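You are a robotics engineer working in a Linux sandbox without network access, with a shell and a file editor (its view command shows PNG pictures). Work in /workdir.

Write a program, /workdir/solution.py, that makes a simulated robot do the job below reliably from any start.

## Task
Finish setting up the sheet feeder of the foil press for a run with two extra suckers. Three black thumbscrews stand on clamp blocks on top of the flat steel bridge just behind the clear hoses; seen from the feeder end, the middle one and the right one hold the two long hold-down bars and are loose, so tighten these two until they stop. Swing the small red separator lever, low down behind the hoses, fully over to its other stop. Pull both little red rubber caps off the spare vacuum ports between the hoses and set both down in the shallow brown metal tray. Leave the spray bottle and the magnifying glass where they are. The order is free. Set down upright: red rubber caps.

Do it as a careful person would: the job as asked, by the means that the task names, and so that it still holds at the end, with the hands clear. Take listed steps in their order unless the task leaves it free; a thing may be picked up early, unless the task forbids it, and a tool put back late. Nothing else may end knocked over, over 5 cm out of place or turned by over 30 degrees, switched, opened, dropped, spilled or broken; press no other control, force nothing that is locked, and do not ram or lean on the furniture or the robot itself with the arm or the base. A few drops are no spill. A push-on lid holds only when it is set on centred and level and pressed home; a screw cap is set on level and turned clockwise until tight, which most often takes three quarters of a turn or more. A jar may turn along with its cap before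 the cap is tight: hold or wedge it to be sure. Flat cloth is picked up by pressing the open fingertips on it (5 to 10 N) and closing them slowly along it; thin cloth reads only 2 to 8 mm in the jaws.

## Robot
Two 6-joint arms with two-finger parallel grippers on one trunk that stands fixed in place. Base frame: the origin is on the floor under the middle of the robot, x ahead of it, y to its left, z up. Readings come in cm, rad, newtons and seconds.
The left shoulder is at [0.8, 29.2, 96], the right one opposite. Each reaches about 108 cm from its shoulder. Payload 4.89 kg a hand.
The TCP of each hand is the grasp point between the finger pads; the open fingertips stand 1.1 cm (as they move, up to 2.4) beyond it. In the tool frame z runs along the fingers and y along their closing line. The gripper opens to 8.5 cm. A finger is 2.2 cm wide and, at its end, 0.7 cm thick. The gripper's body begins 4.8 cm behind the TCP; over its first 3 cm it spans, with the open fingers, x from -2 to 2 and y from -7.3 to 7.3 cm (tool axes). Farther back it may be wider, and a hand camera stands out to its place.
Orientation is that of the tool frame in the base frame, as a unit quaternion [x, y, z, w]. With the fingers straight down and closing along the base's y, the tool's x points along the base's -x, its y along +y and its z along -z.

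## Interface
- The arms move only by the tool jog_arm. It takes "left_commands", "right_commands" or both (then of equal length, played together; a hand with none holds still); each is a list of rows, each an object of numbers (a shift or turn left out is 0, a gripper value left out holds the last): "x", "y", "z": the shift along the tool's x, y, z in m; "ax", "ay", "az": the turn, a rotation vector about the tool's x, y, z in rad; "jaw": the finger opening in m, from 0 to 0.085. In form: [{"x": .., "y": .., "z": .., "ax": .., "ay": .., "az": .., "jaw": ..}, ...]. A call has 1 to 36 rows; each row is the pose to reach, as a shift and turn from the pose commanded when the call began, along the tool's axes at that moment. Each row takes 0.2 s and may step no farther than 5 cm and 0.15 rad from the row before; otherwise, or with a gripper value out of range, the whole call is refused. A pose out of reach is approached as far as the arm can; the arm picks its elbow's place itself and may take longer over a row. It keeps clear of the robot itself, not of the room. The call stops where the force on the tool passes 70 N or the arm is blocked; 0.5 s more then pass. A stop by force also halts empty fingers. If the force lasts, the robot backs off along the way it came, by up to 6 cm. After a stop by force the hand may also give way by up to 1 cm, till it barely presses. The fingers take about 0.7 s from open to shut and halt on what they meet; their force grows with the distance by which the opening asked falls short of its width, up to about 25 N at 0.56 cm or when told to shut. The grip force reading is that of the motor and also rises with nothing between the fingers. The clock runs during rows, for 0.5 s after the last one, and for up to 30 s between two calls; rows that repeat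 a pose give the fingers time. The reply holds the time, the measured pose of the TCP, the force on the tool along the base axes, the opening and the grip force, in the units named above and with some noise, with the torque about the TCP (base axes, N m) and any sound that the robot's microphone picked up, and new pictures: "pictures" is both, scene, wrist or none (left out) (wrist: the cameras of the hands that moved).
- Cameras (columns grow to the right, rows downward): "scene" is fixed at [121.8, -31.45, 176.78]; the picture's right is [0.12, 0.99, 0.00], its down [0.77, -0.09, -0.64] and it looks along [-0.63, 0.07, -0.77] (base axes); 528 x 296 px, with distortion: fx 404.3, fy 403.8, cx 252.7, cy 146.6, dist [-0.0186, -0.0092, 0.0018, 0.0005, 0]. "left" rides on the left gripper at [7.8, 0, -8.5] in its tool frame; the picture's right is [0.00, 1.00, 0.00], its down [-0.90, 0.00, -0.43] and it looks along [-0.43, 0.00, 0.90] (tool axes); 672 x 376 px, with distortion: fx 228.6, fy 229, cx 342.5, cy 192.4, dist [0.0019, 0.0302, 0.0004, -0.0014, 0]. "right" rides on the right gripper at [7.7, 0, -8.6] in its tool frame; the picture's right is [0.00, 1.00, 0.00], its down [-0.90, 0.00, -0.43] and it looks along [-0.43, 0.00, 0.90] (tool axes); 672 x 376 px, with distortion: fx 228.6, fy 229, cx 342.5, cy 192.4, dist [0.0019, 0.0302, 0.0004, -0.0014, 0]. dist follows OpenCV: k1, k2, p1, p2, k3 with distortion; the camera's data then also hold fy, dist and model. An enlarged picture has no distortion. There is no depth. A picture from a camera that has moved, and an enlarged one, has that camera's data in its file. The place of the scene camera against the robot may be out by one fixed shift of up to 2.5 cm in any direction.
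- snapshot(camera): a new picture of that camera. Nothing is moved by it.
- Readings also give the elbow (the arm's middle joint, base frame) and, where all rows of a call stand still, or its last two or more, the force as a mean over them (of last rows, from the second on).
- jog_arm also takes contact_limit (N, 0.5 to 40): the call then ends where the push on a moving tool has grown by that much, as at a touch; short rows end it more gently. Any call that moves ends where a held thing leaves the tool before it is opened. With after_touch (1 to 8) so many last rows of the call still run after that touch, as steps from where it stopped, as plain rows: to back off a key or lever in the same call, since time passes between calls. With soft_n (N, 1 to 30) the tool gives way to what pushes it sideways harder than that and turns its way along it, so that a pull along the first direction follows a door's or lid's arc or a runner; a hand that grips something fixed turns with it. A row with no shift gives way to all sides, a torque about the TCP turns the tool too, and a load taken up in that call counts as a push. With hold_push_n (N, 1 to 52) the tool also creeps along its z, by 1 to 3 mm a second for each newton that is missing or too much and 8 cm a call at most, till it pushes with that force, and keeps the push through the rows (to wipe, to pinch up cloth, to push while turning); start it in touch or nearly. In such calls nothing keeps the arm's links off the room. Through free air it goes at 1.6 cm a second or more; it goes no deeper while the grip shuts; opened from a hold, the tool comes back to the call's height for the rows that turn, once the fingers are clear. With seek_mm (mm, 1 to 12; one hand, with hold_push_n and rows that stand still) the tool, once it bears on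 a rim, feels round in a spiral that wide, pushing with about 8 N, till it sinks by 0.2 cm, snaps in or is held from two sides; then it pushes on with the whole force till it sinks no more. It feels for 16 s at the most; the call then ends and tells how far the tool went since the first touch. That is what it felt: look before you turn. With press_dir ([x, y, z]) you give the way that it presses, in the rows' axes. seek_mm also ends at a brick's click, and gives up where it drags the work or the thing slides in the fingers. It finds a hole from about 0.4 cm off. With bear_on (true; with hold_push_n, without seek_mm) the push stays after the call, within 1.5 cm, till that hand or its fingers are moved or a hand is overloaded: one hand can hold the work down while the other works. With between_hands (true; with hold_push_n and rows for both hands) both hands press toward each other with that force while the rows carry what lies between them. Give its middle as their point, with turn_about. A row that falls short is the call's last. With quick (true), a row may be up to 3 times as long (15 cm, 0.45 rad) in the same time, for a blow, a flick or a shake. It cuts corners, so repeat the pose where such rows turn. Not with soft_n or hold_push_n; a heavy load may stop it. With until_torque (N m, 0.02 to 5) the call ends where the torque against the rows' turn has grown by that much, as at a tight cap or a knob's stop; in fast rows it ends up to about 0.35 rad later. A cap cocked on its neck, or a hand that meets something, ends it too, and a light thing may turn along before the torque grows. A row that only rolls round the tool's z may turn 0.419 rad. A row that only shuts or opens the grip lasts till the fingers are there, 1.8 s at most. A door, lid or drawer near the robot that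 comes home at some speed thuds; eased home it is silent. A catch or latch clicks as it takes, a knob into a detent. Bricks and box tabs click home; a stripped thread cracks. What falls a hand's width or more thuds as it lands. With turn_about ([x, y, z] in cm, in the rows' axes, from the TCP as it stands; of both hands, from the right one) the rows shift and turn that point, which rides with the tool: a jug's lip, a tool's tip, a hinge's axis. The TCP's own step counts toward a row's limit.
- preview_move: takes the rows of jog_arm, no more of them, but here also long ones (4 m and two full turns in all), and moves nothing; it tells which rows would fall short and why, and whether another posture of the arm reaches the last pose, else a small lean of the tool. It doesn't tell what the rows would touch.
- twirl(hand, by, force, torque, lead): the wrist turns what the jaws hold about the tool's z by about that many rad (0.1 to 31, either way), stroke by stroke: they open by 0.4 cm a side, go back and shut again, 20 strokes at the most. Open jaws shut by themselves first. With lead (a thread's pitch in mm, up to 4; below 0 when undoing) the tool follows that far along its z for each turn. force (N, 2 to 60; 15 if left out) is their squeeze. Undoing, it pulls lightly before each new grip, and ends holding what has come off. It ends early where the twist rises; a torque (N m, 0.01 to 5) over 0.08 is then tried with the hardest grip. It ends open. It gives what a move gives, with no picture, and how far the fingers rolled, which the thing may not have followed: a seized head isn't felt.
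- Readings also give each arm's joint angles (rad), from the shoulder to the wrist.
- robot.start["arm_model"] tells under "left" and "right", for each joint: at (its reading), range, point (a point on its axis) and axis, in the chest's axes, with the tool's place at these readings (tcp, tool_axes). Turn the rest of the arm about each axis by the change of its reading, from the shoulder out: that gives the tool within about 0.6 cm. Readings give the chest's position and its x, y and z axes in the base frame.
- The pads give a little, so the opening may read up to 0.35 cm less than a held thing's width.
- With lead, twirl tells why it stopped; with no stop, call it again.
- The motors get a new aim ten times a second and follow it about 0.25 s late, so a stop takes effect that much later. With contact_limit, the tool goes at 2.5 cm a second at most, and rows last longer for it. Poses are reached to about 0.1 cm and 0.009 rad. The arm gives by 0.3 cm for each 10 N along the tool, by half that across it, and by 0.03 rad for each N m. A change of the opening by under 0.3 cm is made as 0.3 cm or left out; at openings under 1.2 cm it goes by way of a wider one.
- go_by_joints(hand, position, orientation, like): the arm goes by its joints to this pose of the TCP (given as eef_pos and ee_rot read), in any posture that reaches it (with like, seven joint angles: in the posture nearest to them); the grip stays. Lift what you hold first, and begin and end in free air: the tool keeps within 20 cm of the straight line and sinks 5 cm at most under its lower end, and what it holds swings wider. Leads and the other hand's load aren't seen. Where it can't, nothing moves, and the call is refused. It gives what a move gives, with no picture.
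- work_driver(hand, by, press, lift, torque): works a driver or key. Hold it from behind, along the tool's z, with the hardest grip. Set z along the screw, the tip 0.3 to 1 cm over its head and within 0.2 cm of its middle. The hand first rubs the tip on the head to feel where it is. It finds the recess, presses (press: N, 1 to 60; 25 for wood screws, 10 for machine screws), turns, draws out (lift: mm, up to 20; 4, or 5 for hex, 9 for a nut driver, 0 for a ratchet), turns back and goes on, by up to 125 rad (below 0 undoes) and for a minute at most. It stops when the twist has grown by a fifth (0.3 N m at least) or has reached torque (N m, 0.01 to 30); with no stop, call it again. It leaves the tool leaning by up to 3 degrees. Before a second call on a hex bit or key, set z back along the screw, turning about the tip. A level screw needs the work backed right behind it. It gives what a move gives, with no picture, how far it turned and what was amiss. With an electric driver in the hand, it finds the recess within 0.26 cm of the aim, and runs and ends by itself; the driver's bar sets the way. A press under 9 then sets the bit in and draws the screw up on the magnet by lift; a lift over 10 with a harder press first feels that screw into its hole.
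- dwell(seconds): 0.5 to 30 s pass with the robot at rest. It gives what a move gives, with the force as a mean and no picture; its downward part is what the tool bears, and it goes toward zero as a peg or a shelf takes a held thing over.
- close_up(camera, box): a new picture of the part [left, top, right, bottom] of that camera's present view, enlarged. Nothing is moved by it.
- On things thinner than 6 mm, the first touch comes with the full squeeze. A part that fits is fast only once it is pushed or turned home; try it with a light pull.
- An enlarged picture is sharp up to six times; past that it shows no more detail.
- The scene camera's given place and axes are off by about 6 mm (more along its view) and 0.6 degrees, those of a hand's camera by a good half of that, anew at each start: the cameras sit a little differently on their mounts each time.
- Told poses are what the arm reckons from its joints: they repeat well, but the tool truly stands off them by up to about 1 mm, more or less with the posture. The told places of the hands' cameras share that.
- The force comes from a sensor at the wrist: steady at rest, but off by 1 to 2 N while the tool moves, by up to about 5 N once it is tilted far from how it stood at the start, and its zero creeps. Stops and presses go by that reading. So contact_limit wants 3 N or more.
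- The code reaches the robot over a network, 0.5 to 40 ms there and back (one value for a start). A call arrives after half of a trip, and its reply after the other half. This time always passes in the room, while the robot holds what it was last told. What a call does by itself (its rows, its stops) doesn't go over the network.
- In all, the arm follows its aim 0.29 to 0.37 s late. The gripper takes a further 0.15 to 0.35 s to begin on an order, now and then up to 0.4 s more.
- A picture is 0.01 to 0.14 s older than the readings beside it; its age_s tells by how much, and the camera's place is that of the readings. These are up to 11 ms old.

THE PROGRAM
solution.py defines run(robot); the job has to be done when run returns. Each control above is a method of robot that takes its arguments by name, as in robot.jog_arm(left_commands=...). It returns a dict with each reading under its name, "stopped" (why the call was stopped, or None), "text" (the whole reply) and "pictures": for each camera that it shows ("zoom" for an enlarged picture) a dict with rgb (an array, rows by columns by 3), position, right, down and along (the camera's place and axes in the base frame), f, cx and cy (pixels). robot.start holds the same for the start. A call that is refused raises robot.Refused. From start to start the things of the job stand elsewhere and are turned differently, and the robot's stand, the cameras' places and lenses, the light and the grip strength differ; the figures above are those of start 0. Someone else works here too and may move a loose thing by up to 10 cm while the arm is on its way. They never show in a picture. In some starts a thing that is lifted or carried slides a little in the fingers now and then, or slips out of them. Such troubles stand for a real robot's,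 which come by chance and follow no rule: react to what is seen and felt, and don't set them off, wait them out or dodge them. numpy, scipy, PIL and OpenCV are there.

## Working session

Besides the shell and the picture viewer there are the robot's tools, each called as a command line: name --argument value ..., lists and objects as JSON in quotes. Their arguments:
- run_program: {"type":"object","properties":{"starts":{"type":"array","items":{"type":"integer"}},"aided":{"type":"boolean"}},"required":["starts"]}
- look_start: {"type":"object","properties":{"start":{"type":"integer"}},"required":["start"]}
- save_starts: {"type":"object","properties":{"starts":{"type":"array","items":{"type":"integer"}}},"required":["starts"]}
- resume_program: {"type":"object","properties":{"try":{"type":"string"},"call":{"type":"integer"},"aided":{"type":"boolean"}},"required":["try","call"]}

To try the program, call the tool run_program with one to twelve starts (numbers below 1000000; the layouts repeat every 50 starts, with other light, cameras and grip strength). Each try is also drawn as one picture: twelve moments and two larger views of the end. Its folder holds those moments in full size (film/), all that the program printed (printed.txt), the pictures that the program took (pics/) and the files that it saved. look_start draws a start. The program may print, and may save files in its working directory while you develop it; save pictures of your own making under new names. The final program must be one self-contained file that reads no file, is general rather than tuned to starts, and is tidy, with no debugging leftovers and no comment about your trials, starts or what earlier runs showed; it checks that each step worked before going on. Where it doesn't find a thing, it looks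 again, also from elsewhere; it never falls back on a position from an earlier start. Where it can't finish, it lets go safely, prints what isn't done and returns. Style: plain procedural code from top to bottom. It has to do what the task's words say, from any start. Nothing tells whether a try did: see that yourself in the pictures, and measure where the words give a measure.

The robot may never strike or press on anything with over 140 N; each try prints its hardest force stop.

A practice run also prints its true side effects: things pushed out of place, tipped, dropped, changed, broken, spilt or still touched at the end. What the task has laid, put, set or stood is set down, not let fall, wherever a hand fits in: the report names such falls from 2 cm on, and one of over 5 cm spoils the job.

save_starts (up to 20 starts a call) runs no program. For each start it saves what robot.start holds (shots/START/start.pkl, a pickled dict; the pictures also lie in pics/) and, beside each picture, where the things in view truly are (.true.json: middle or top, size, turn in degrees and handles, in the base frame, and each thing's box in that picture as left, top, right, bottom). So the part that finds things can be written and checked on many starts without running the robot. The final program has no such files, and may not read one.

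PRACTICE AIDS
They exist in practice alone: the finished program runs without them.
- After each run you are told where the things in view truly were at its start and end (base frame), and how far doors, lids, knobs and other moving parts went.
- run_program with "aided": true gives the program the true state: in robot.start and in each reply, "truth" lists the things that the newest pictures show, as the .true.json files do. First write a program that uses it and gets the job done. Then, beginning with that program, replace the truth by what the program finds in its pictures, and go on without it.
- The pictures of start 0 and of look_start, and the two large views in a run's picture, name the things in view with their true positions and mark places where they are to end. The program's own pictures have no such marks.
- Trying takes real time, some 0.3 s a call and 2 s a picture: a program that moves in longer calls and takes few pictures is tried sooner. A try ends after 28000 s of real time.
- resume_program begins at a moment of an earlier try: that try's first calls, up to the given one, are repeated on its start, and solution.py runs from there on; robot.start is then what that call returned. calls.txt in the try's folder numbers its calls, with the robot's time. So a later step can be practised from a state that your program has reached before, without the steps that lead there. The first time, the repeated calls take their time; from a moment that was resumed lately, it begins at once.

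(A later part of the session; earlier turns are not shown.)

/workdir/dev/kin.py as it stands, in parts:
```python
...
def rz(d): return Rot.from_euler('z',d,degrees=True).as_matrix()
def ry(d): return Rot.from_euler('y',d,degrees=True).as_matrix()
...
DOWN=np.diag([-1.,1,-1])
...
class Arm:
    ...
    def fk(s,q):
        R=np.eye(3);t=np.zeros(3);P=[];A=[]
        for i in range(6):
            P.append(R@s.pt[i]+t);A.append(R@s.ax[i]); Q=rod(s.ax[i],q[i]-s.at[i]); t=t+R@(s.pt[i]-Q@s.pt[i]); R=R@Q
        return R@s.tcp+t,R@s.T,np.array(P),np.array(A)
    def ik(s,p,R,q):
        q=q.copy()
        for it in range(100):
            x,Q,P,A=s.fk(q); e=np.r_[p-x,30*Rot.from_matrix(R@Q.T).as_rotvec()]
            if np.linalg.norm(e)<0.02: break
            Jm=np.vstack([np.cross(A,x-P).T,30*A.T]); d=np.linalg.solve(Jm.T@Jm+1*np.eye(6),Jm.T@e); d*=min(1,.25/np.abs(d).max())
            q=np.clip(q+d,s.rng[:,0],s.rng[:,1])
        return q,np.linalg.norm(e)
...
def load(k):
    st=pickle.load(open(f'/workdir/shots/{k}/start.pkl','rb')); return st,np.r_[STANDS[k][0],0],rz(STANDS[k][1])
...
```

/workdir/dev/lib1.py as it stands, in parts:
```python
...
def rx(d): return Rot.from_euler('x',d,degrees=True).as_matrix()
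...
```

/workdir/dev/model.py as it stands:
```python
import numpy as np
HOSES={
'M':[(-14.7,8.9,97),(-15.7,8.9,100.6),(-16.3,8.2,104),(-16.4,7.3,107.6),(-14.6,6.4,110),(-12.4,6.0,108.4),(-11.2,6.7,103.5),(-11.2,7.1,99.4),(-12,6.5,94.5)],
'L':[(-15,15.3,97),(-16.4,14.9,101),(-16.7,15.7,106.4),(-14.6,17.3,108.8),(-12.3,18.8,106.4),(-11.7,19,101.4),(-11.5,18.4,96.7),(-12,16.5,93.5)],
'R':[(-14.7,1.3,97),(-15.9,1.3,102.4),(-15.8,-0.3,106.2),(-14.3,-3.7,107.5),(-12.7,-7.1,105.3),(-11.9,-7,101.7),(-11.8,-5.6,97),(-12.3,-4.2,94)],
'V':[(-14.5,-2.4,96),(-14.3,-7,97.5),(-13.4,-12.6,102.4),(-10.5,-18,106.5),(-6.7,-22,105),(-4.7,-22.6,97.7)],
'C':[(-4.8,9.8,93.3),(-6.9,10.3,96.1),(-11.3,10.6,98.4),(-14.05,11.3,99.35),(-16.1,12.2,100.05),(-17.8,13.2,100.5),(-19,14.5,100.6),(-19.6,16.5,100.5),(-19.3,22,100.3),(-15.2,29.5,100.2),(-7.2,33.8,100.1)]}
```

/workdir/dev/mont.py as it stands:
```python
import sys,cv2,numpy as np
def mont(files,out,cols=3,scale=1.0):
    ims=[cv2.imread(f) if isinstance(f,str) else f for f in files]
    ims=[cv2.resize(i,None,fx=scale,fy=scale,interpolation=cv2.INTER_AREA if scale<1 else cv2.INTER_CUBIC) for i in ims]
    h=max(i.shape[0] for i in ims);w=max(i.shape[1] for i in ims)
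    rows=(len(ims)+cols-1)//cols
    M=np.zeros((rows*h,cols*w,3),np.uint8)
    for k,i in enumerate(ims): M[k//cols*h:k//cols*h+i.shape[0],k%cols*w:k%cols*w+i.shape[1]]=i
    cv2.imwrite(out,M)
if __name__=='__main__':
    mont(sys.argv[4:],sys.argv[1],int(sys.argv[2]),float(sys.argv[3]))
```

```bash
cd /workdir/runs/007_start10; python3 - <<'E'
import re
t=open('printed.txt').read()
t=re.sub(r"\n      \* near \w+ bar thumbscrew \[.*?\] \{'now': (.*?)\}",r" now \1",t)
for l in t.split('\n')[:75]: print(re.sub(r' +',' ',l)[:170])
E
cd pics; python3 ../../../dev/mont.py /tmp/m.png 2 1.2 *zoom.png
```

```text
 t1.6 at [-37.65 -16.5 133.94] err [ 0. 0.04 -0.03] [-0. -0.002 0. ] F [ 0.4 0.2 -0.5] T [-0.03 0.05 -0.01] w 8.53 0.1 
 t3.9 at [-57.56 -37.44 138. ] err [0.04 0.06 0. ] [ 0.004 -0.002 -0. ] F [ 0.3 0.3 -0.4] T [-0.05 0.04 0.01] w 8.53 0.2 
 t5.6 at [-29.99 9.98 111.96] err [ 0.01 -0.02 -0.04] [0.004 0.004 0.002] F [ 0. 0.6 -0.3] T [-0.09 0. 0.02] w 1.88 0.1 
 t8.9 at [-30.01 9.99 111.96] err [-0.01 -0.01 -0.04] [-0.004 0.004 0.003] F [ 0.1 0.8 -1. ] T [-0.12 0.01 0. ] w 1.88 0.0 
 t11.8 at [-20.02 9.97 120.01] err [-0.02 -0.03 0.01] [ 0.003 0.005 -0.002] F [-1.3 -0.6 -0.5] T [ 0.04 -0.19 0.02] w 1.88 0.1 
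pre t13.8 at [ -1.54 10.77 115.73] err [-1.1 0.04 13.06] [ 0.002 -0.001 -0.002] F [-0.9 -0.3 -1.4] T [-0.01 -0.15 0.01] w 3.16 0.0 left hand out of reach, approached as f
[0.241, 1.054, 0.0, 0.019, 1.379, 1.496, 2.904]
at t21.3 at [-0.48 10.61 98.75] err [-0.04 -0.12 0.08] [ 0.002 0.001 -0.002] F [-1.3 -0.6 -0.9] T [ 0.05 -0.2 0.03] w 3.16 0.0 
grip t23.3 at [-0.41 10.75 98.8 ] err [0.03 0.02 0.13] [ 0.005 -0.002 0.001] F [ 0.9 3.2 -0.5] T [-0.1 -0.04 0.02] w 2.2 36.7 
a10 t24.6 at [-0.39 10.79 98.8 ] err [0.02 0.02 0.13] [ 0.003 -0.005 0.008] F [1.2 3.1 0.5] T [ 0.13 -0.31 0.04] w 2.2 37.1 now 55.4
a15 t25.9 at [-0.36 10.82 98.78] err [0.03 0.02 0.11] [ 0.004 -0.003 0.008] F [0.8 3.6 0.5] T [ 0.19 -0.4 0.01] w 2.2 37.2 now 50.4
a20 t27.2 at [-0.32 10.86 98.78] err [0.04 0.02 0.11] [ 0.003 -0.004 0.001] F [-1. 2.9 0.4] T [ 0.03 -0.49 0.07] w 2.2 36.9 now 45.0
a25 t28.5 at [-0.28 10.9 98.78] err [0.05 0.03 0.11] [ 0.004 -0.004 0.003] F [1.2 1.1 0.2] T [ 0.26 -0.27 0.05] w 2.2 37.0 now 40.1
a30 t29.8 at [-0.25 10.93 98.78] err [0.05 0.04 0.11] [ 0.004 -0.004 0.002] F [0.8 1.9 0.1] T [ 0.24 -0.52 0.09] w 2.2 36.4 now 35.0
a35 t31.1 at [-0.24 10.97 98.8 ] err [0.02 0.05 0.13] [ 0.001 -0.005 0.005] F [3.9 2.6 0.7] T [ 0.25 -0.6 0.08] w 2.2 36.8 now 30.1
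a40 t32.4 at [-0.2 10.99 98.8 ] err [0.02 0.05 0.13] [ 0.003 -0.003 0.008] F [4.9 2.5 0. ] T [ 0.08 -0.16 0.04] w 2.2 36.9 now 25.3
grip t34.5 at [-0.2 10.99 98.8 ] err [0.02 0.05 0.13] [ 0.003 -0.003 0.008] F [-1. -0.4 -0.7] T [ 0.02 -0.13 0.01] w 3.25 0.0 
back t36.6 at [-0.54 10.63 98.79] err [-0.1 -0.1 0.12] [-0.006 0.003 -0.001] F [-0.6 -0.9 -1.3] T [ 0.08 -0.11 0.04] w 3.25 0.1 
at t37.5 at [-0.55 10.62 98.77] err [-0.11 -0.11 0.1 ] [-0.005 0.003 -0.003] F [-0.6 -0.9 -1.1] T [ 0.09 -0.11 0.03] w 3.25 0.0 
grip t39.2 at [-0.44 10.79 98.76] err [-0. 0.06 0.09] [-0.002 0.002 -0.001] F [ 0.7 2.4 -1.4] T [ 0.11 -0.24 0.05] w 2.16 36.8 
a10 t40.5 at [-0.42 10.83 98.76] err [-0.01 0.06 0.09] [-0.002 0. 0.003] F [ 1.7 1.9 -0.3] T [ 0.03 -0.05 0.09] w 2.16 36.9 now 20.0
a15 t41.8 at [-0.4 10.9 98.77] err [-0.01 0.1 0.1 ] [-0.003 0.001 0.003] F [1. 2.5 0.3] T [ 0.08 -0.14 0.03] w 2.16 36.4 now 15.0
a20 t43.1 at [-0.36 10.94 98.77] err [0. 0.1 0.1] [0.002 0.001 0.007] F [-0.3 4.5 -0.1] T [-0.05 0.13 0. ] w 2.16 36.9 now 10.1
a25 t44.4 at [-0.32 10.95 98.77] err [0.01 0.08 0.1 ] [ 0.001 -0. 0.004] F [-0.1 4.3 -0.9] T [ 0.1 -0.36 0.01] w 2.16 37.4 now 4.9
a30 t45.7 at [-0.29 10.98 98.76] err [0.01 0.09 0.09] [-0. -0.002 0.006] F [ 4.1 4.4 -0.9] T [ 0. -0.17 0.08] w 2.16 37.0 now 0.0
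a35 t47.2 at [-0.24 11. 98.75] err [0.02 0.08 0.08] [-0.002 -0.003 0.014] F [3.9 2.9 0.5] T [ 0.05 -0.18 0.4 ] w 2.2 36.3 now -0.0
a40 t48.5 at [-0.21 11.06 98.73] err [0.01 0.12 0.06] [ 0.004 -0. 0.015] F [ 2.8 4.8 -0.8] T [ 0.05 -0.17 0.39] w 2.2 36.8 now -0.0
grip t50.2 at [-0.21 11.07 98.74] err [0.01 0.13 0.07] [ 0.004 -0. 0.015] F [-0.8 0.1 -1. ] T [-0.07 -0.11 0. ] w 3.25 0.0 
back t52.4 at [-0.53 10.68 98.75] err [-0.09 -0.05 0.08] [ 0.003 -0.003 0.003] F [-1.2 0. -1.2] T [-0.03 -0.2 0.01] w 3.25 0.1 
at t53.2 at [-0.55 10.66 98.74] err [-0.11 -0.07 0.07] [ 0.001 -0.003 0. ] F [-1.1 0.2 -1.3] T [-0.05 -0.19 0.01] w 3.25 0.0 
grip t54.9 at [-0.49 10.79 98.76] err [-0.05 0.06 0.09] [ 0.006 -0.004 0.005] F [ 0.6 3.2 -0.2] T [-0.01 -0.07 0.02] w 2.2 37.0 
a10 t56.2 at [-0.47 10.85 98.75] err [-0.06 0.08 0.08] [ 0.003 -0. 0.014] F [-1.1 5.4 -0.5] T [ 0.13 -0.31 0.43] w 2.2 37.0 now -0.0
a15 t57.5 at [-0.42 10.89 98.75] err [-0.03 0.09 0.08] [ 0.002 -0. 0.01 ] F [-0.1 5.1 0.8] T [ 0.16 -0.16 0.29] w 2.16 36.7 now -0.0
a20 t58.8 at [-0.33 10.9 98.75] err [0.03 0.06 0.08] [-0.001 -0.004 0.011] F [-0.3 4.3 -0.5] T [ 0.03 -0.3 0.21] w 2.12 36.7 now -0.0
a25 t60.2 at [-0.35 10.96 98.76] err [-0.02 0.09 0.09] [ 0.001 -0.004 0.02 ] F [2.4 4.3 0. ] T [ 0.04 -0.19 0.57] w 2.12 37.2 now -0.0
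a30 t61.5 at [-0.31 10.99 98.76] err [-0.01 0.1 0.09] [ 0. -0.005 0.022] F [ 1. 5.3 -1.3] T [ 0.04 -0.32 0.57] w 2.16 36.9 now -0.0
a35 t62.8 at [-0.27 11.03 98.73] err [-0.01 0.11 0.06] [-0.002 -0.005 0.02 ] F [ 2.4 5.6 -0.5] T [ 0.1 -0.21 0.49] w 2.2 36.8 now -0.0
a40 t64.2 at [-0.22 11.05 98.72] err [0. 0.11 0.05] [ 0. -0.003 0.012] F [ 2.1 4.4 -1.1] T [ 0.12 -0.3 0.37] w 2.2 37.0 now -0.0
grip t66.0 at [-0.22 11.05 98.72] err [0. 0.11 0.05] [ 0.003 -0.002 0.013] F [-1.1 -0.4 -0.9] T [ 0. -0.15 0.02] w 3.25 0.1 
back t68.1 at [-0.56 10.61 98.74] err [-0.12 -0.12 0.07] [ 0.001 0.003 -0.002] F [-1.6 -0.1 -1.5] T [-0.02 -0.27 0.02] w 3.25 0.1 
 t69.0 at [ -0.56 10.62 102.71] err [-0.12 -0.11 0.04] [ 0.001 0.003 -0.004] F [-1. -0.2 -1.6] T [-0.04 -0.18 0. ] w 3.25 0.0 
pre t70.5 at [ -0.73 0.28 102.7 ] err [-0.15 -0.11 0.11] [-0.003 -0.001 0.001] F [-1.7 0.3 -1.2] T [-0.1 -0.23 0.01] w 3.25 0.2 
[0.339, 0.967, 0.0, 0.604, 2.012, 1.459, 2.913]
at t72.8 at [-0.72 0.27 98.64] err [-0.14 -0.12 0.05] [-0.004 0.002 -0.001] F [-1.6 -0.5 -1.8] T [-0.01 -0.28 0.06] w 3.25 0.0 
grip t74.6 at [-0.61 0.48 98.66] err [-0.03 0.09 0.07] [-0.002 -0.001 0.004] F [ 1. 3.2 -0.7] T [-0.11 -0.16 0.04] w 2.16 37.0 
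a10 t75.9 at [-0.57 0.53 98.66] err [-0.02 0.09 0.07] [ 0.001 -0.002 0.005] F [ 1. 5.4 -0.1] T [ 0.03 -0.18 0.13] w 2.16 36.7 now 55.3
a15 t77.2 at [-0.52 0.58 98.65] err [-0.02 0.09 0.06] [ 0.002 -0.003 0.01 ] F [ 1.2 5.1 -1.1] T [ 0.08 -0.26 0.15] w 2.16 36.7 now 50.5
a20 t78.5 at [-0.47 0.63 98.65] err [-0.01 0.1 0.06] [ 0.002 -0.003 0.006] F [ 0.8 4.8 -1.8] T [-0.08 -0.43 0.13] w 2.16 37.0 now 45.4
a25 t79.9 at [-0.43 0.66 98.66] err [-0.02 0.09 0.07] [ 0.003 -0.005 0.006] F [-0.1 5.4 -1.3] T [ 0.07 -0.43 0.12] w 2.16 37.0 now 40.4
a30 t81.2 at [-0.36 0.72 98.68] err [0. 0.12 0.09] [ 0.005 -0.001 0.005] F [ 0.1 5. -0.8] T [ 0.17 -0.37 0.15] w 2.16 36.9 now 35.4
a35 t82.5 at [-0.29 0.75 98.67] err [0.02 0.12 0.08] [ 0.005 -0.003 0.003] F [ 0.2 4.1 -0.5] T [ 0.17 -0.41 0.12] w 2.16 36.4 now 30.2
a40 t83.8 at [-0.21 0.77 98.66] err [0.04 0.12 0.07] [ 0.003 -0.004 0.001] F [ 0.4 4.8 -0.8] T [ 0.2 -0.41 0.11] w 2.16 36.6 now 25.3
grip t85.5 at [-0.21 0.78 98.67] err [0.04 0.13 0.08] [ 0.002 -0.003 0. ] F [-1.9 -0.3 -0.9] T [-0.04 -0.22 0.06] w 3.25 0.0 
back t87.6 at [-0.69 0.33 98.64] err [-0.11 -0.06 0.05] [-0.006 0.004 0. ] F [-1.2 -0.5 -1.4] T [-0.02 -0.19 0.04] w 3.25 0.0 
at t88.5 at [-0.7 0.32 98.65] err [-0.12 -0.07 0.06] [-0.004 0.004 0.001] F [-1.2 -0.5 -1.6] T [-0.02 -0.21 0.04] w 3.25 0.1 
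grip t90.2 at [-0.6 0.49 98.68] err [-0.02 0.1 0.09] [-0.005 0.002 0.003] F [ 1. 2.6 -0.8] T [-0.07 -0.28 0.07] w 2.2 36.7 
a10 t91.5 at [-0.56 0.54 98.68] err [-0.01 0.1 0.09] [-0.003 0.001 0.004] F [ 2.1 5.1 -1.5] T [-0.05 -0.12 0.12] w 2.2 36.7 now 20.5
a15 t92.8 at [-0.52 0.59 98.67] err [-0.02 0.1 0.08] [-0. 0.002 0.007] F [ 1.5 4.9 -1.7] T [-0.02 -0.34 0.12] w 2.2 36.4 now 15.5
a20 t94.1 at [-0.47 0.64 98.67] err [-0.01 0.11 0.08] [0.002 0.002 0.01 ] F [ 0.3 4.7 -0.6] T [ 0. -0.3 0.13] w 2.2 36.5 now 10.7
a25 t95.4 at [-0.42 0.66 98.68] err [-0.01 0.09 0.09] [ 0.001 -0.001 0.004] F [ 1.8 4.6 -0.8] T [-0.04 -0.17 0.1 ] w 2.2 36.8 now 5.3
a30 t96.7 at [-0.37 0.7 98.68] err [-0.01 0.1 0.09] [ 0.004 -0.002 0.008] F [ 2.1 5.1 -1.2] T [-0.05 -0.19 0.09] w 2.2 36.9 now 0.6
a35 t98.0 at [-0.28 0.7 98.66] err [0.03 0.07 0.07] [-0.001 -0. 0.015] F [ 2.3 1.4 -1.3] T [ 0.01 -0.24 0.43] w 2.16 37.0 now -0.0
a40 t99.3 at [-0.23 0.75 98.66] err [0.02 0.1 0.07] [0.003 0.001 0.016] F [ 0. 4.3 -1.6] T [ 0.09 -0.37 0.39] w 2.16 36.9 now -0.0
grip t101.0 at [-0.23 0.77 98.65] err [0.02 0.12 0.06] [0.003 0.001 0.016] F [-2.3 -0.9 -1.5] T [ 0.01 -0.28 0.1 ] w 3.2 0.2 
back t103.1 at [-0.73 0.29 98.64] err [-0.15 -0.1 0.05] [-0.002 0. -0.003] F [-1.9 -0.3 -0.4] T [ 0. -0.24 0.04] w 3.2 0.0 
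at t104.0 at [-0.74 0.3 98.65] err [-0.16 -0.09 0.06] [-0.002 0. -0.003] F [-1.7 -0.2 -0.7] T [-0.02 -0.22 0.04] w 3.2 0.1 
grip t105.7 at [-0.63 0.5 98.66] err [-0.05 0.11 0.07] [-0.001 0.001 0.006] F [ 1.1 3.4 -1.2] T [ 0.08 -0.31 0.05] w 2.16 37.2 
a10 t107.0 at [-0.6 0.56 98.67] err [-0.05 0.12 0.08] [ 0.005 -0.001 0.008] F [-1.4 4.6 -1.4] T [ 0.07 -0.25 0.36] w 2.16 37.5 now -0.0
a15 t108.3 at [-0.58 0.62 98.65] err [-0.08 0.13 0.06] [ 0.003 -0.003 0.014] F [ 1.4 5.5 -0.8] T [ 0.1 -0.18 0.29] w 2.12 36.8 now -0.0
a20 t109.6 at [-0.54 0.68 98.68] err [-0.08 0.15 0.09] [ 0.006 -0.001 0.024] F [-0.2 4.8 -0.9] T [ 0.04 -0.26 0.69] w 2.12 36.1 now -0.0
grip t111.3 at [-0.54 0.69 98.69] err [-0.08 0.16 0.1 ] [ 0.005 -0.003 0.025] F [-1.8 -0.5 -1. ] T [-0.01 -0.23 0.05] w 3.2 0.0 
back t113.8 at [-0.72 0.3 98.67] err [-0.14 -0.09 0.08] [-0.004 -0.005 0.001] F [-1.2 -0.7 -1.6] T [ 0. -0.2 0.04] w 3.2 0.0 
 t114.7 at [ -0.79 0.26 102.6 ] err [-0.21 -0.13 0.01] [-0.003 -0.005 0.001] F [-1.4 0. -1.2] T [-0.07 -0.22 0.01] w 3.2 0.1 
```

View /tmp/m.png

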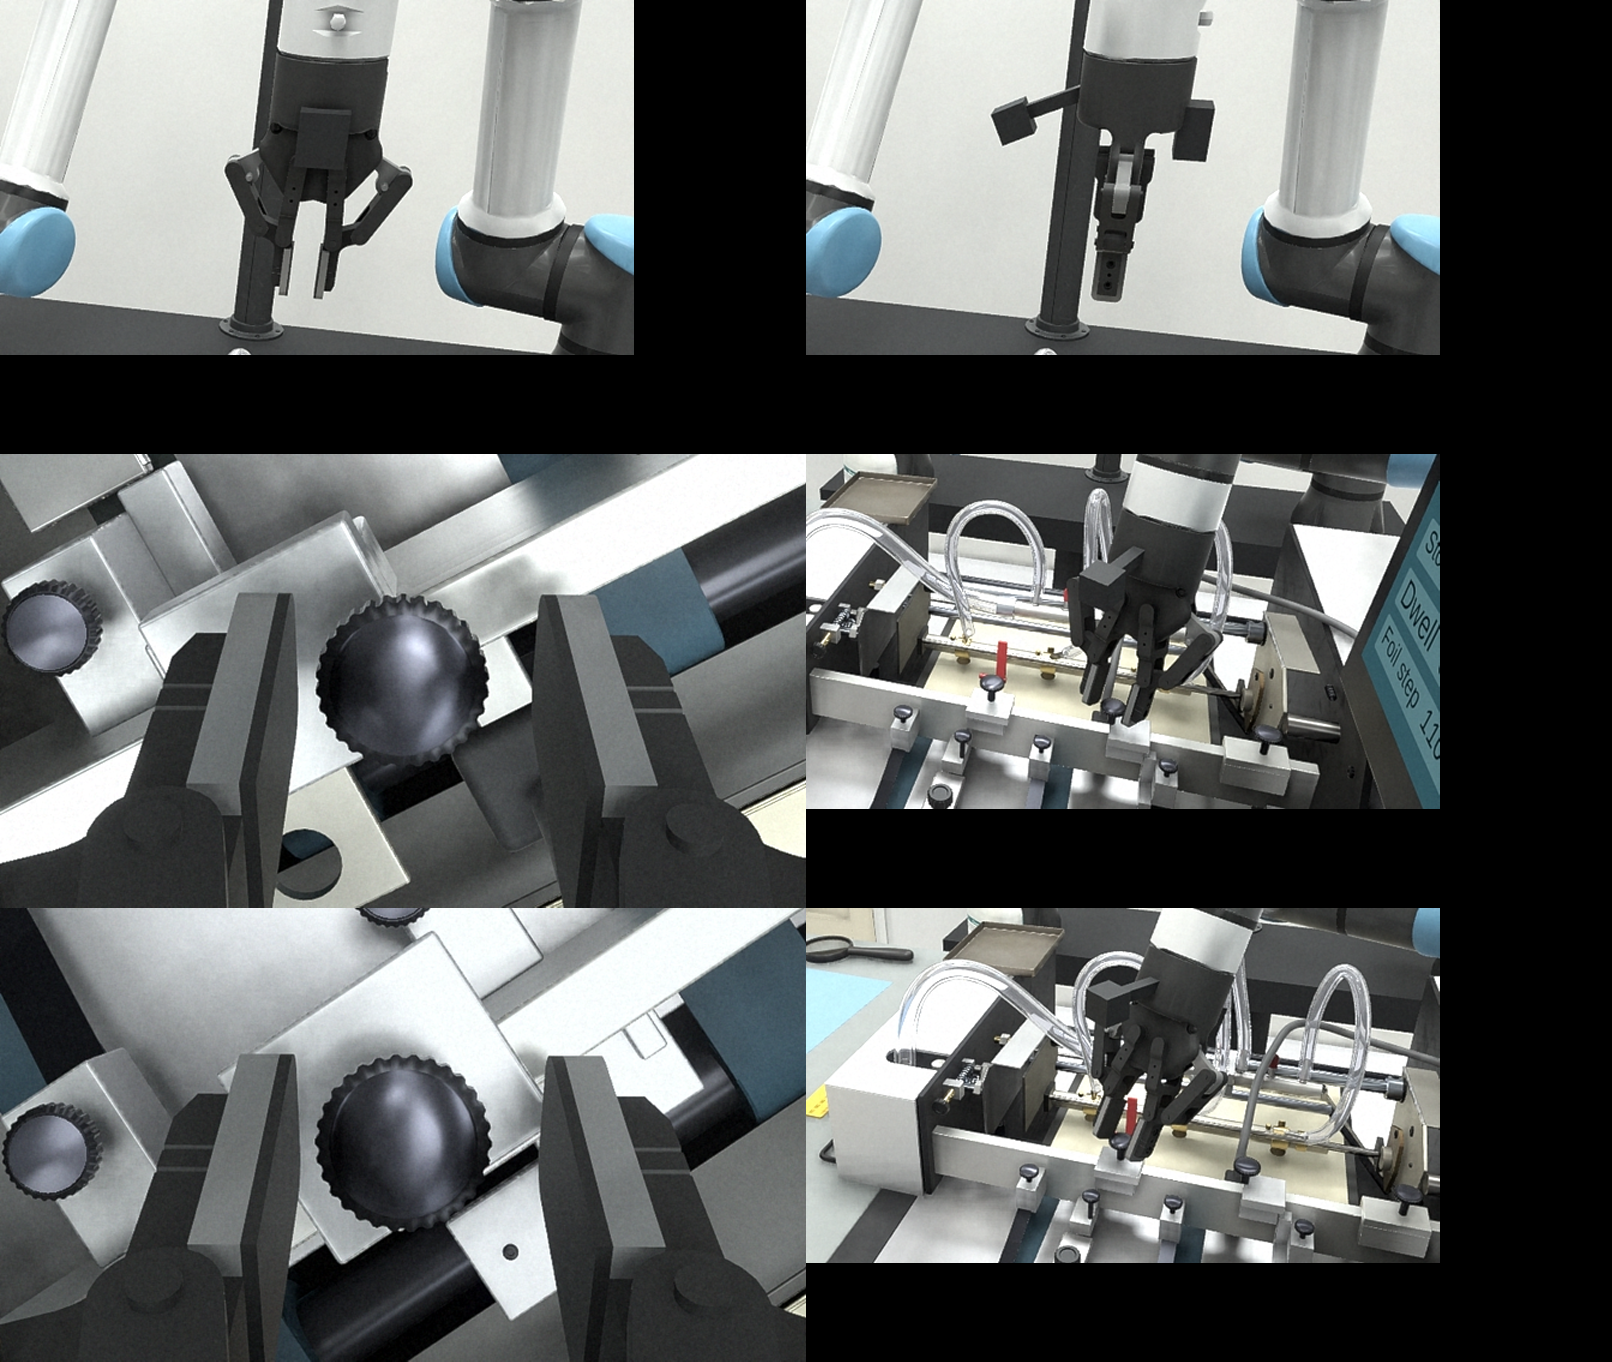

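```bash
cd /workdir; cat > dev/clear.py <<'E'
from kin import *
from model import HOSES
def dense(H,step=0.6):
    H=np.array(H,float); return np.vstack([np.linspace(a,b,max(2,int(np.linalg.norm(b-a)/step)+1)) for a,b in zip(H[:-1],H[1:])])
def boxpts(lo,hi,step=0.6):
    g=[np.linspace(a,b,max(2,int((b-a)/step)+1)) for a,b in zip(lo,hi)]; P=np.array(np.meshgrid(*g)).reshape(3,-1).T
    return P[((P==lo)|(P==hi)).any(1)&(P[:,2]>hi[2]-2)]
OBS={k:(dense(v),{'V':1.0,'C':0.42}.get(k,0.68)) for k,v in HOSES.items()}
OBS['block']=(boxpts((-17.9,6.2,95),(-13.3,8.4,97.5)),0)
OBS['screw']=(np.array([[-15.3,7.05,97.6]]),0.6)
OBS['rod']=(dense([(-17,-10,95.9),(-17,24,95.9)]),0.6)
OBS['mani']=(dense([(-14.5,-2,96),(-14.5,16.5,96)]),0.9)
OBS['bridge']=(boxpts((-1.2,-15,90),(-0.1,28,94.6)),0)
OBS['clampR']=(boxpts((-1.6,-1.6,93),(1.7,2.4,95.4)),0)
OBS['clampL']=(boxpts((-1.6,10.2,93),(1.7,13.6,95.4)),0)
OBS['knobR']=(np.array([[0,0,96.6]]),1.1)
OBS['knobL']=(np.array([[0,10.5,96.6]]),1.1)
OBS['lhouse']=(boxpts((-39,29.5,90),(0,53,98.8),2),0)
OBS['console']=(np.array(np.meshgrid(np.arange(-3,30,2.),[27.,40],np.arange(100,135,2.))).reshape(3,-1).T,0)
def parts(w):
    B=[]
    for s in(1,-1):
        for y0,y1,x,z0,z1 in ((0,.8,1.1,-1.3,2.4),(0,1.5,1.4,-2.4,-1.2),(0,2.4,1.4,-2.9,-1.6),(0,3.2,1.5,-4,-2.6),(0,4.2,1.7,-5.2,-3.8)):
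            a,b=sorted((s*(w/2+y0),s*(w/2+y1))); B.append(('finger',(-x,a,z0),(x,b,z1)))
    B+=[('knuckle',(-1.7,-6.4,-7.3),(1.7,6.4,-5)),('palm',(-2.1,-4.3,-10),(2.1,4.3,-4.8)),('plug',(-6,-1.7,-11.5),(-3.6,1.7,-7.3)),('cam',(3,-1.6,-10.8),(9.5,1.6,-7))]
    return B
def seg(P,a,b):
    t=np.clip((P-a)@(b-a)/((b-a)@(b-a)),0,1); return np.linalg.norm(P-a-t[:,None]*(b-a),axis=1)
def hand_clear(p,R,w,skip=()):
    out={}
    for k,(P,r) in OBS.items():
        if k in skip: continue
        X=(P-p)@R
        for n,lo,hi in parts(w):
            q=np.abs(X-(np.add(lo,hi))/2)-(np.subtract(hi,lo))/2; d=(np.linalg.norm(np.maximum(q,0),axis=1)+np.minimum(q.max(1),0)).min()-r
            out[k,n]=min(d,out.get((k,n),99))
        q=np.c_[np.hypot(X[:,0],X[:,1])-4.1,np.abs(X[:,2]+19.7)-10.3]; out[k,'base']=(np.linalg.norm(np.maximum(q,0),axis=1)+np.minimum(q.max(1),0)).min()-r
    return out
def arm_clear(arm,q,o,F):
    x,Q,P,A=arm.fk(q); P=(P-o)@F; A=A@F; x=F.T@(x-o); z=(F.T@Q)[:,2]; Wc=x-24.2*z
    u=(P[4]-P[3])/np.linalg.norm(P[4]-P[3]); v=(Wc-P[4])/10
    caps={'fore':(P[2],P[3],4.2),'elbow':(P[2]-u*1,P[2]+u*15,6),'w1':(P[3]-u*2,P[4],4.2),'w2':(P[4]-v*2.5,Wc,4.2)}
    return {(k,n):seg(Pt,a,b).min()-r-rr for k,(Pt,r) in OBS.items() for n,(a,b,rr) in caps.items()}
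def worst(d,n=2): return [(k,round(float(v),2)) for k,v in sorted(d.items(),key=lambda x:x[1])[:n]]
def tilted(az,th,roll): return rz(az)@ry(-th)@rz(roll)@DOWN
E
cat > dev/s1.py <<'E'
from clear import *
import itertools
np.set_printoptions(precision=2,suppress=True,linewidth=200)
piv=np.array([-8.6,-0.7,91.1])
def lever_poses(R,r0=3.7):
    out=[]
    C=np.array([R@np.array([sx*1.1,sy*0.8,2.4]) for sx in(1,-1) for sy in(1,-1)])
    k=np.argmax(C[:,0]*np.cos(.35)-C[:,2]*np.sin(.35)); c=C[k].copy(); c[1]=(c[1]+C[:,1].mean())/2
    a=piv+[-.8,0,r0-.3]-c; b=piv+[r0*np.sin(.7)-.2,0,r0*np.cos(.7)]-c
    return a,b
for k in (0,8,1):
    st,o,F=load(k); arm=Arm(st,'left'); res=[]
    for az,th,yaw in itertools.product(range(-180,180,15),(0,8,16,24,32,40),(90,120,150,180,210,240,270)):
        if th==0 and az: continue
        R=Rot.from_rotvec(np.radians(th)*(rz(az)@[0,-1,0])).as_matrix()@rz(yaw)@DOWN
        a,b=lever_poses(R)
        d=hand_clear(a,R,0); 
        if min(d.values())<-1: continue
        for kk,v in hand_clear(b,R,0).items(): d[kk]=min(d[kk],v)
        best=None
        for q6 in(-2.5,2.5):
            q0=np.array([0.3,.8,.8,1.5,1.57,q6]); q,e=arm.ik(o+F@(b+[0,0,1]),F@R,q0)
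            if e<.1: best=q
        if best is None or best[2]<.2: continue
        d.update(arm_clear(arm,best,o,F)); res.append((min(d.values()),az,th,yaw,best,worst(d)))
    res.sort(key=lambda x:-x[0]); print('stand',k)
    for r in res[:8]: print(r[1:])
E
cd dev; time python3 s1.py
```

```text
stand 0
stand 8
(-90, 8, 150, array([0.37, 1.08, 0.37, 1.5 , 1.44, 2.99]), [(('R', 'palm'), -0.26), (('M', 'plug'), -0.09)])
(-75, 8, 150, array([0.37, 1.04, 0.47, 1.58, 1.46, 3.  ]), [(('R', 'palm'), -0.55), (('R', 'plug'), -0.19)])
(-105, 16, 240, array([ 0.33,  1.1 ,  0.34,  1.46,  1.29, -1.77]), [(('M', 'base'), -0.61), (('M', 'palm'), -0.2)])
(-60, 8, 150, array([0.38, 1.01, 0.53, 1.65, 1.48, 3.  ]), [(('R', 'palm'), -0.66), (('R', 'base'), -0.53)])
(-105, 16, 90, array([0.33, 1.14, 0.26, 1.41, 1.29, 1.9 ]), [(('R', 'knuckle'), -0.8), (('M', 'plug'), -0.69)])
(-105, 16, 270, array([ 0.33,  1.14,  0.26,  1.41,  1.29, -1.24]), [(('R', 'knuckle'), -0.8), (('M', 'cam'), -0.62)])
(-60, 8, 120, array([0.38, 1.  , 0.54, 1.65, 1.48, 2.48]), [(('R', 'palm'), -0.81), (('M', 'plug'), -0.59)])
(-75, 8, 120, array([0.37, 1.03, 0.48, 1.59, 1.46, 2.47]), [(('M', 'plug'), -0.82), (('R', 'palm'), -0.57)])
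stand 1
(-180, 24, 180, array([-0.58,  0.4 ,  1.47,  1.46,  1.49, -2.95]), [(('R', 'plug'), 2.03), (('M', 'knuckle'), 2.04)])
(165, 32, 210, array([-0.54,  0.5 ,  1.32,  1.26,  1.58, -2.37]), [(('mani', 'finger'), 1.9), (('knobR', 'cam'), 2.18)])
(165, 32, 180, array([-0.55,  0.51,  1.31,  1.26,  1.58, -2.9 ]), [(('knobR', 'cam'), 1.86), (('mani', 'finger'), 2.34)])
(-180, 32, 210, array([-0.6 ,  0.48,  1.36,  1.29,  1.47, -2.46]), [(('M', 'knuckle'), 1.84), (('mani', 'finger'), 1.92)])
(150, 40, 180, array([-0.48,  0.61,  1.17,  1.1 ,  1.71, -2.79]), [(('knobR', 'cam'), 1.79), (('R', 'finger'), 2.33)])
(-165, 32, 150, array([-0.65,  0.44,  1.43,  1.34,  1.36,  2.7 ]), [(('M', 'plug'), 1.76), (('knobR', 'palm'), 1.89)])
(165, 24, 180, array([-0.55,  0.41,  1.45,  1.44,  1.58, -2.9 ]), [(('R', 'plug'), 1.73), (('R', 'knuckle'), 2.04)])
(150, 40, 210, array([-0.48,  0.61,  1.17,  1.1 ,  1.71, -2.26]), [(('bridge', 'knuckle'), 1.69), (('knobR', 'cam'), 1.74)])
real	1m39.906s
user	1m39.671s
sys	0m0.348s
```

```bash
cd /workdir; cat >> dev/clear.py <<'E'
OBS['bottle']=(np.array(np.meshgrid(np.arange(-56,-34,2.),np.arange(-52,-19,2.),[115.])).reshape(3,-1).T,0)
E
cat > dev/s2.py <<'E'
from clear import *
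from s1f import lever_poses
np.set_printoptions(precision=2,suppress=True,linewidth=200)
for k in (0,8):
    st,o,F=load(k); arm=Arm(st,'right'); print('stand',k)
    for back,side,yaw in ((0,0,180),(5,0,180),(10,0,180),(15,0,180),(10,10,180),(10,20,180),(15,15,180),(15,25,180),(10,20,160),(10,20,200),(5,20,180),(5,30,180),(10,30,180)):
        R=ry(back)@rx(side)@rz(yaw)@DOWN
        a,b=lever_poses(R); d=hand_clear(a,R,0)
        for kk,v in hand_clear(b,R,0).items(): d[kk]=min(d[kk],v)
        for q6 in(-2.5,2.5):
            q,e=arm.ik(o+F@b,F@R,np.array([0.3,.8,.8,1.5,1.57,q6]))
            if e<.1: break
        print(back,side,yaw,round(e,1),q,worst(d),worst(arm_clear(arm,q,o,F)))
    for h in('left','right'):
      arm=Arm(st,h); b=F.T@(arm.pt[0]-o)
      for ky in(0,10.5):
        az0=np.degrees(np.arctan2(ky-b[1],-b[0]))
        for th in(12,18,24,30):
            if h=='right' and ky: continue
            row=[]
            for da in ((-5,-40) if h=='left' else (5,40)):
                R=tilted(az0+da,th,180); p=np.array([0,ky,97.15])-1.6*R[:,2]
                for q6 in(-2.5,2.5):
                    q,e=arm.ik(o+F@p,F@R,np.array([0.3,.8,.8,1.5,1.57,q6]))
                    if e<.1: break
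                d=hand_clear(p,R,3.2,('knobR','knobL','clampR','clampL'));d.update(arm_clear(arm,q,o,F)); row.append((round(e,1),round(q[2],2),round(q[5],2),worst(d,1)))
            print(h,ky,th,str(row).replace('np.float64',''))
E
cd dev; sed -n '1,10p' s1.py > s1f.py; time python3 s2.py
```

```text
stand 0
0 0 180 0.0 [ 0.24  0.87  0.78  1.65  1.57 -2.9 ] [(('R', 'plug'), -1.63), (('R', 'knuckle'), -0.36)] [(('bottle', 'elbow'), 2.46), (('bottle', 'fore'), 2.99)]
5 0 180 0.0 [ 0.22  0.94  0.63  1.48  1.55 -2.92] [(('R', 'plug'), -1.08), (('R', 'knuckle'), -0.18)] [(('bottle', 'elbow'), 0.2), (('bottle', 'fore'), 1.99)]
10 0 180 0.0 [ 0.23  1.07  0.36  1.26  1.53 -2.92] [(('R', 'plug'), -0.07), (('M', 'knuckle'), 0.11)] [(('bottle', 'elbow'), -4.45), (('bottle', 'fore'), -2.51)]
15 0 180 12.9 [0.21 1.31 0.03 0.91 1.49 3.05] [(('M', 'knuckle'), 0.59), (('R', 'plug'), 0.8)] [(('bottle', 'fore'), 2.15), (('bottle', 'elbow'), 2.23)]
10 10 180 0.0 [ 0.17  0.97  0.56  1.39  1.37 -2.97] [(('R', 'plug'), -0.7), (('R', 'knuckle'), 0.22)] [(('bottle', 'elbow'), -1.1), (('bottle', 'fore'), 0.76)]
10 20 180 0.0 [ 0.12  0.91  0.7   1.48  1.2  -3.02] [(('R', 'plug'), -1.54), (('R', 'palm'), -0.37)] [(('bottle', 'elbow'), 1.05), (('bottle', 'fore'), 2.2)]
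15 15 180 0.0 [ 0.14  1.05  0.41  1.24  1.28 -3.  ] [(('R', 'plug'), -0.37), (('R', 'palm'), 0.4)] [(('bottle', 'elbow'), -3.82), (('bottle', 'fore'), -1.85)]
15 25 180 0.0 [ 0.09  0.97  0.6   1.35  1.11 -3.04] [(('R', 'plug'), -1.19), (('R', 'palm'), 0.08)] [(('bottle', 'elbow'), -0.94), (('bottle', 'fore'), 0.84)]
10 20 160 0.0 [ 0.11  0.9   0.74  1.5   1.2  -2.67] [(('R', 'knuckle'), -1.29), (('R', 'plug'), -1.2)] [(('bottle', 'elbow'), 1.53), (('bottle', 'fore'), 2.36)]
10 20 200 0.0 [0.12 0.9  0.72 1.49 1.2  2.92] [(('R', 'plug'), -1.84), (('R', 'base'), -0.1)] [(('bottle', 'elbow'), 1.39), (('bottle', 'fore'), 2.36)]
5 20 180 0.0 [ 0.12  0.84  0.85  1.65  1.21 -3.01] [(('R', 'plug'), -1.74), (('R', 'palm'), -0.83)] [(('bottle', 'fore'), 3.13), (('bottle', 'elbow'), 3.4)]
5 30 180 5.0 [0.07 0.81 0.95 1.71 1.04 3.05] [(('R', 'base'), -1.0), (('R', 'plug'), -0.97)] [(('bottle', 'fore'), 2.7), (('bottle', 'elbow'), 4.31)]
10 30 180 4.9 [0.07 0.87 0.83 1.56 1.04 3.05] [(('R', 'plug'), -1.72), (('R', 'base'), -0.6)] [(('bottle', 'fore'), 2.29), (('bottle', 'elbow'), 2.43)]
left 0 12 [((29.0), (0.03), (2.91), [(('M', 'w2'), -4.61)]), ((37.3), (0.03), (2.28), [(('lhouse', 'fore'), -4.13)])]
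left 0 18 [((8.2), (0.03), (2.91), [(('M', 'w2'), -3.55)]), ((24.5), (0.03), (2.27), [(('L', 'w1'), -2.02)])]
left 0 24 [((0.0), (0.38), (2.91), [(('bridge', 'finger'), 1.42)]), ((10.9), (0.03), (2.27), [(('L', 'w2'), -0.95)])]
left 0 30 [((0.0), (0.62), (2.92), [(('M', 'plug'), 0.78)]), ((0.0), (0.3), (2.27), [(('bridge', 'finger'), 1.4)])]
left 10.5 12 [((0.0), (0.31), (2.9), [(('bridge', 'finger'), 1.55)]), ((5.2), (0.03), (2.26), [(('console', 'w1'), 1.27)])]
left 10.5 18 [((0.0), (0.61), (2.9), [(('bridge', 'finger'), 1.47)]), ((0.0), (0.42), (2.25), [(('bridge', 'finger'), 1.57)])]
left 10.5 24 [((0.0), (0.8), (2.9), [(('bridge', 'finger'), 1.41)]), ((0.0), (0.62), (2.25), [(('bridge', 'finger'), 1.47)])]
left 10.5 30 [((0.0), (0.94), (2.91), [(('bridge', 'finger'), 1.32)]), ((0.0), (0.76), (2.25), [(('console', 'base'), -0.1)])]
right 0 12 [((0.0), (0.65), (2.89), [(('bottle', 'elbow'), 0.1)]), ((0.0), (0.54), (2.26), [(('bottle', 'elbow'), -1.68)])]
right 0 18 [((0.0), (0.84), (2.89), [(('bridge', 'finger'), 1.46)]), ((0.0), (0.71), (2.25), [(('bottle', 'elbow'), 0.88)])]
right 0 24 [((0.0), (0.99), (2.9), [(('bridge', 'finger'), 1.39)]), ((0.0), (0.84), (2.24), [(('bridge', 'finger'), 1.47)])]
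right 0 30 [((0.0), (1.11), (2.9), [(('bottle', 'fore'), 1.09)]), ((0.0), (0.96), (2.24), [(('bridge', 'finger'), 1.4)])]
stand 8
0 0 180 0.0 [ 0.3   0.94  0.64  1.58  1.57 -2.85] [(('R', 'plug'), -1.63), (('R', 'knuckle'), -0.36)] [(('bottle', 'elbow'), -0.05), (('bottle', 'fore'), 1.58)]
5 0 180 0.0 [ 0.28  1.03  0.46  1.4   1.55 -2.86] [(('R', 'plug'), -1.08), (('R', 'knuckle'), -0.18)] [(('bottle', 'elbow'), -2.97), (('bottle', 'fore'), -1.05)]
10 0 180 11.9 [0.28 1.28 0.03 1.05 1.51 3.05] [(('R', 'plug'), -0.07), (('M', 'knuckle'), 0.11)] [(('bottle', 'fore'), 0.12), (('bottle', 'elbow'), 0.74)]
15 0 180 23.9 [0.25 1.42 0.03 0.77 1.43 3.05] [(('M', 'knuckle'), 0.59), (('R', 'plug'), 0.8)] [(('V', 'fore'), -4.72), (('V', 'w1'), -1.29)]
10 10 180 0.0 [ 0.23  1.06  0.39  1.32  1.36 -2.91] [(('R', 'plug'), -0.7), (('R', 'knuckle'), 0.22)] [(('bottle', 'elbow'), -4.27), (('bottle', 'fore'), -2.4)]
10 20 180 0.0 [ 0.18  0.97  0.6   1.46  1.2  -2.95] [(('R', 'plug'), -1.54), (('R', 'palm'), -0.37)] [(('bottle', 'elbow'), -0.93), (('bottle', 'fore'), 0.87)]
15 15 180 0.0 [ 0.2   1.17  0.18  1.14  1.26 -2.94] [(('R', 'plug'), -0.37), (('R', 'palm'), 0.4)] [(('bottle', 'elbow'), -3.59), (('bottle', 'fore'), -3.41)]
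15 25 180 0.0 [ 0.15  1.03  0.5   1.33  1.1  -2.98] [(('R', 'plug'), -1.19), (('R', 'palm'), 0.08)] [(('bottle', 'elbow'), -3.04), (('bottle', 'fore'), -1.17)]
10 20 160 0.0 [ 0.17  0.95  0.64  1.48  1.2  -2.61] [(('R', 'knuckle'), -1.29), (('R', 'plug'), -1.2)] [(('bottle', 'elbow'), -0.31), (('bottle', 'fore'), 1.17)]
10 20 200 0.0 [0.18 0.96 0.63 1.47 1.2  2.98] [(('R', 'plug'), -1.84), (('R', 'base'), -0.1)] [(('bottle', 'elbow'), -0.52), (('bottle', 'fore'), 1.12)]
5 20 180 0.0 [ 0.18  0.89  0.77  1.64  1.21 -2.95] [(('R', 'plug'), -1.74), (('R', 'palm'), -0.83)] [(('bottle', 'elbow'), 1.78), (('bottle', 'fore'), 2.21)]
5 30 180 0.0 [ 0.13  0.85  0.89  1.73  1.04 -2.99] [(('R', 'base'), -1.0), (('R', 'plug'), -0.97)] [(('bottle', 'fore'), 2.02), (('bottle', 'elbow'), 3.06)]
10 30 180 0.0 [ 0.13  0.91  0.76  1.57  1.03 -2.99] [(('R', 'plug'), -1.72), (('R', 'base'), -0.6)] [(('bottle', 'elbow'), 1.05), (('bottle', 'fore'), 1.41)]
left 0 12 [((12.3), (0.03), (2.91), [(('M', 'w2'), -4.47)]), ((23.2), (0.03), (2.27), [(('M', 'w2'), -2.75)])]
left 0 18 [((0.0), (0.36), (2.9), [(('bridge', 'finger'), 1.5)]), ((8.3), (0.03), (2.26), [(('console', 'w1'), 0.85)])]
left 0 24 [((0.0), (0.62), (2.91), [(('bridge', 'finger'), 1.4)]), ((0.0), (0.37), (2.26), [(('bridge', 'finger'), 1.48)])]
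left 0 30 [((0.0), (0.8), (2.91), [(('M', 'plug'), 0.84)]), ((0.0), (0.58), (2.26), [(('bridge', 'finger'), 1.41)])]
left 10.5 12 [((0.0), (0.55), (2.9), [(('bridge', 'finger'), 1.54)]), ((0.0), (0.41), (2.26), [(('bridge', 'finger'), 1.67)])]
left 10.5 18 [((0.0), (0.76), (2.9), [(('bridge', 'finger'), 1.46)]), ((0.0), (0.61), (2.25), [(('bridge', 'finger'), 1.57)])]
left 10.5 24 [((0.0), (0.92), (2.9), [(('bridge', 'finger'), 1.39)]), ((0.0), (0.77), (2.24), [(('bridge', 'finger'), 1.47)])]
left 10.5 30 [((0.0), (1.05), (2.9), [(('bridge', 'finger'), 1.31)]), ((0.0), (0.89), (2.25), [(('console', 'base'), 0.66)])]
right 0 12 [((0.0), (0.49), (2.9), [(('bottle', 'elbow'), -2.86)]), ((0.0), (0.32), (2.26), [(('bottle', 'elbow'), -5.65)])]
right 0 18 [((0.0), (0.72), (2.9), [(('bottle', 'elbow'), 0.56)]), ((0.0), (0.56), (2.25), [(('bottle', 'elbow'), -1.78)])]
right 0 24 [((0.0), (0.88), (2.9), [(('bottle', 'fore'), 1.37)]), ((0.0), (0.73), (2.25), [(('bottle', 'elbow'), 0.47)])]
right 0 30 [((0.0), (1.02), (2.9), [(('bottle', 'fore'), 0.75)]), ((0.0), (0.85), (2.25), [(('bottle', 'fore'), 1.09)])]
real	0m4.822s
user	0m4.801s
sys	0m0.177s
```

```bash
cd /workdir; cat > dev/s3.py <<'E'
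from clear import *
import sys
from scipy.optimize import minimize
np.set_printoptions(precision=2,suppress=True,linewidth=200)
piv=np.array([-8.6,-0.7,91.1])
keys=['M','R','L','C','V','mani','bridge','clampR','knobR']
PT=np.vstack([OBS[k][0] for k in keys]); RR=np.concatenate([np.full(len(OBS[k][0]),OBS[k][1]) for k in keys])
m=(np.abs(PT[:,1]-2)<20); PT=PT[m];RR=RR[m]
def fast(p,R,w):
    B=parts(w); lo=np.array([b[1] for b in B]);hi=np.array([b[2] for b in B]); X=(PT-p)@R
    q=np.abs(X[:,None]-(lo+hi)/2)-(hi-lo)/2; d=(np.linalg.norm(np.maximum(q,0),axis=2)+np.minimum(q.max(2),0)).min(1)
    q=np.c_[np.hypot(X[:,0],X[:,1])-4.0,np.abs(X[:,2]+19.7)-10.3]; e=np.linalg.norm(np.maximum(q,0),axis=1)+np.minimum(q.max(1),0)
    return (np.minimum(d,e)-RR).min()
def slack(b,p,R):
    Wc=p-24.2*R[:,2]; d=Wc-b; r=np.hypot(d[0],d[1]); a=np.arctan2(d[1],d[0])+np.arcsin(13.4/r)
    n=np.array([-np.sin(a),np.cos(a),0]); v=np.cross(n,R[:,2]); v/=np.linalg.norm(v); v*=np.sign(v[:2]@d[:2])
    w1=Wc-10*v+13.4*n-b; return 81.7-np.linalg.norm(w1)
def poses(tx,ty,yaw,w,r0=3.9):
    R=ry(-tx)@rx(ty)@rz(yaw)@DOWN
    if w==0:
        C=np.array([R@np.array([sx*1.1,sy*0.75,2.4]) for sx in(1,-1) for sy in(1,-1)])
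    else:
        s=-np.sign(R[0,1]); C=np.array([R@np.array([sx*1.1,s*w/2,2.4]) for sx in(1,-1)])
    wt=np.exp(2*(C[:,0]*np.cos(.35)-C[:,2]*np.sin(.35))); c=wt@C/wt.sum(); c[0]=C[:,0].max()
    return R,piv+[-.65,0,r0-.3]-c,piv+[r0*np.sin(.7)-.2,0,r0*np.cos(.7)]-c
if __name__=='__main__':
  for k in (0,8):
    st,o,F=load(k); arm=Arm(st,'left'); b=F.T@(arm.pt[0]-o); print('stand',k)
    for w in (0,2,4):
      res=[]
      for yaw in range(0,360,15):
        if w and abs(np.sin(np.radians(yaw)))<.7: continue
        best=None
        for ty in range(-40,21,5):
            T=[]
            for end in(0,1):
                for tx in np.arange(-25,30,1.):
                    R,a,e=poses(tx,ty,yaw,w); p=e if end else a+[0,0,1.8]
                    if slack(b,p,R)>0.5: break
                T.append((tx,min(fast(p,R,w),9 if end else fast(a,R,w))))
            c=min(T[0][1],T[1][1])
            if best is None or c>best[0]: best=(round(c,2),yaw,ty,np.array(T).ravel())
        res.append(best)
      res.sort(key=lambda x:-x[0])
      for r in res[:4]: print(w,*r)
E
cd dev; time python3 s3.py
```

```text
stand 0
0 -0.33 90 -20 [-7.   -0.33 -2.    0.67]
0 -0.33 270 -20 [-7.   -0.33 -2.    0.67]
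0 -0.34 165 -15 [-5.   -0.34  0.   -0.09]
0 -0.34 345 -15 [-5.   -0.34  0.    0.27]
2 0.44 90 -15 [0.   0.44 5.   1.72]
2 0.44 270 -15 [0.   0.44 5.   1.72]
2 0.12 75 -20 [-3.    0.12  2.    1.39]
2 0.12 255 -20 [-3.    0.12  2.    1.39]
4 0.64 240 -20 [-1.    0.64  4.    1.07]
4 0.21 120 -25 [-9.    0.21 -4.    0.44]
4 0.17 300 -25 [-9.    0.17 -4.    0.44]
4 0.16 75 -15 [3.   0.33 7.   0.16]
stand 8
0 0.06 165 -10 [-7.    0.06 -3.    0.6 ]
0 0.05 90 -20 [-12.     0.05  -8.     1.46]
0 0.05 270 -20 [-12.     0.05  -8.     1.46]
0 0.02 345 -10 [-7.    0.02 -3.    0.13]
2 1.15 90 -15 [-6.    1.24 -1.    1.15]
2 1.15 270 -15 [-6.    1.24 -1.    1.15]
2 0.68 75 -20 [-8.    0.68 -4.    0.92]
2 0.68 255 -20 [-8.    0.68 -4.    0.92]
4 0.95 240 -15 [-3.    1.    1.    0.95]
4 0.45 225 -15 [-4.    0.45  0.    1.74]
4 0.35 120 -25 [-14.     0.75  -9.     0.35]
4 0.35 300 -25 [-14.     0.66  -9.     0.35]
real	0m24.455s
user	0m23.764s
sys	0m0.768s
```

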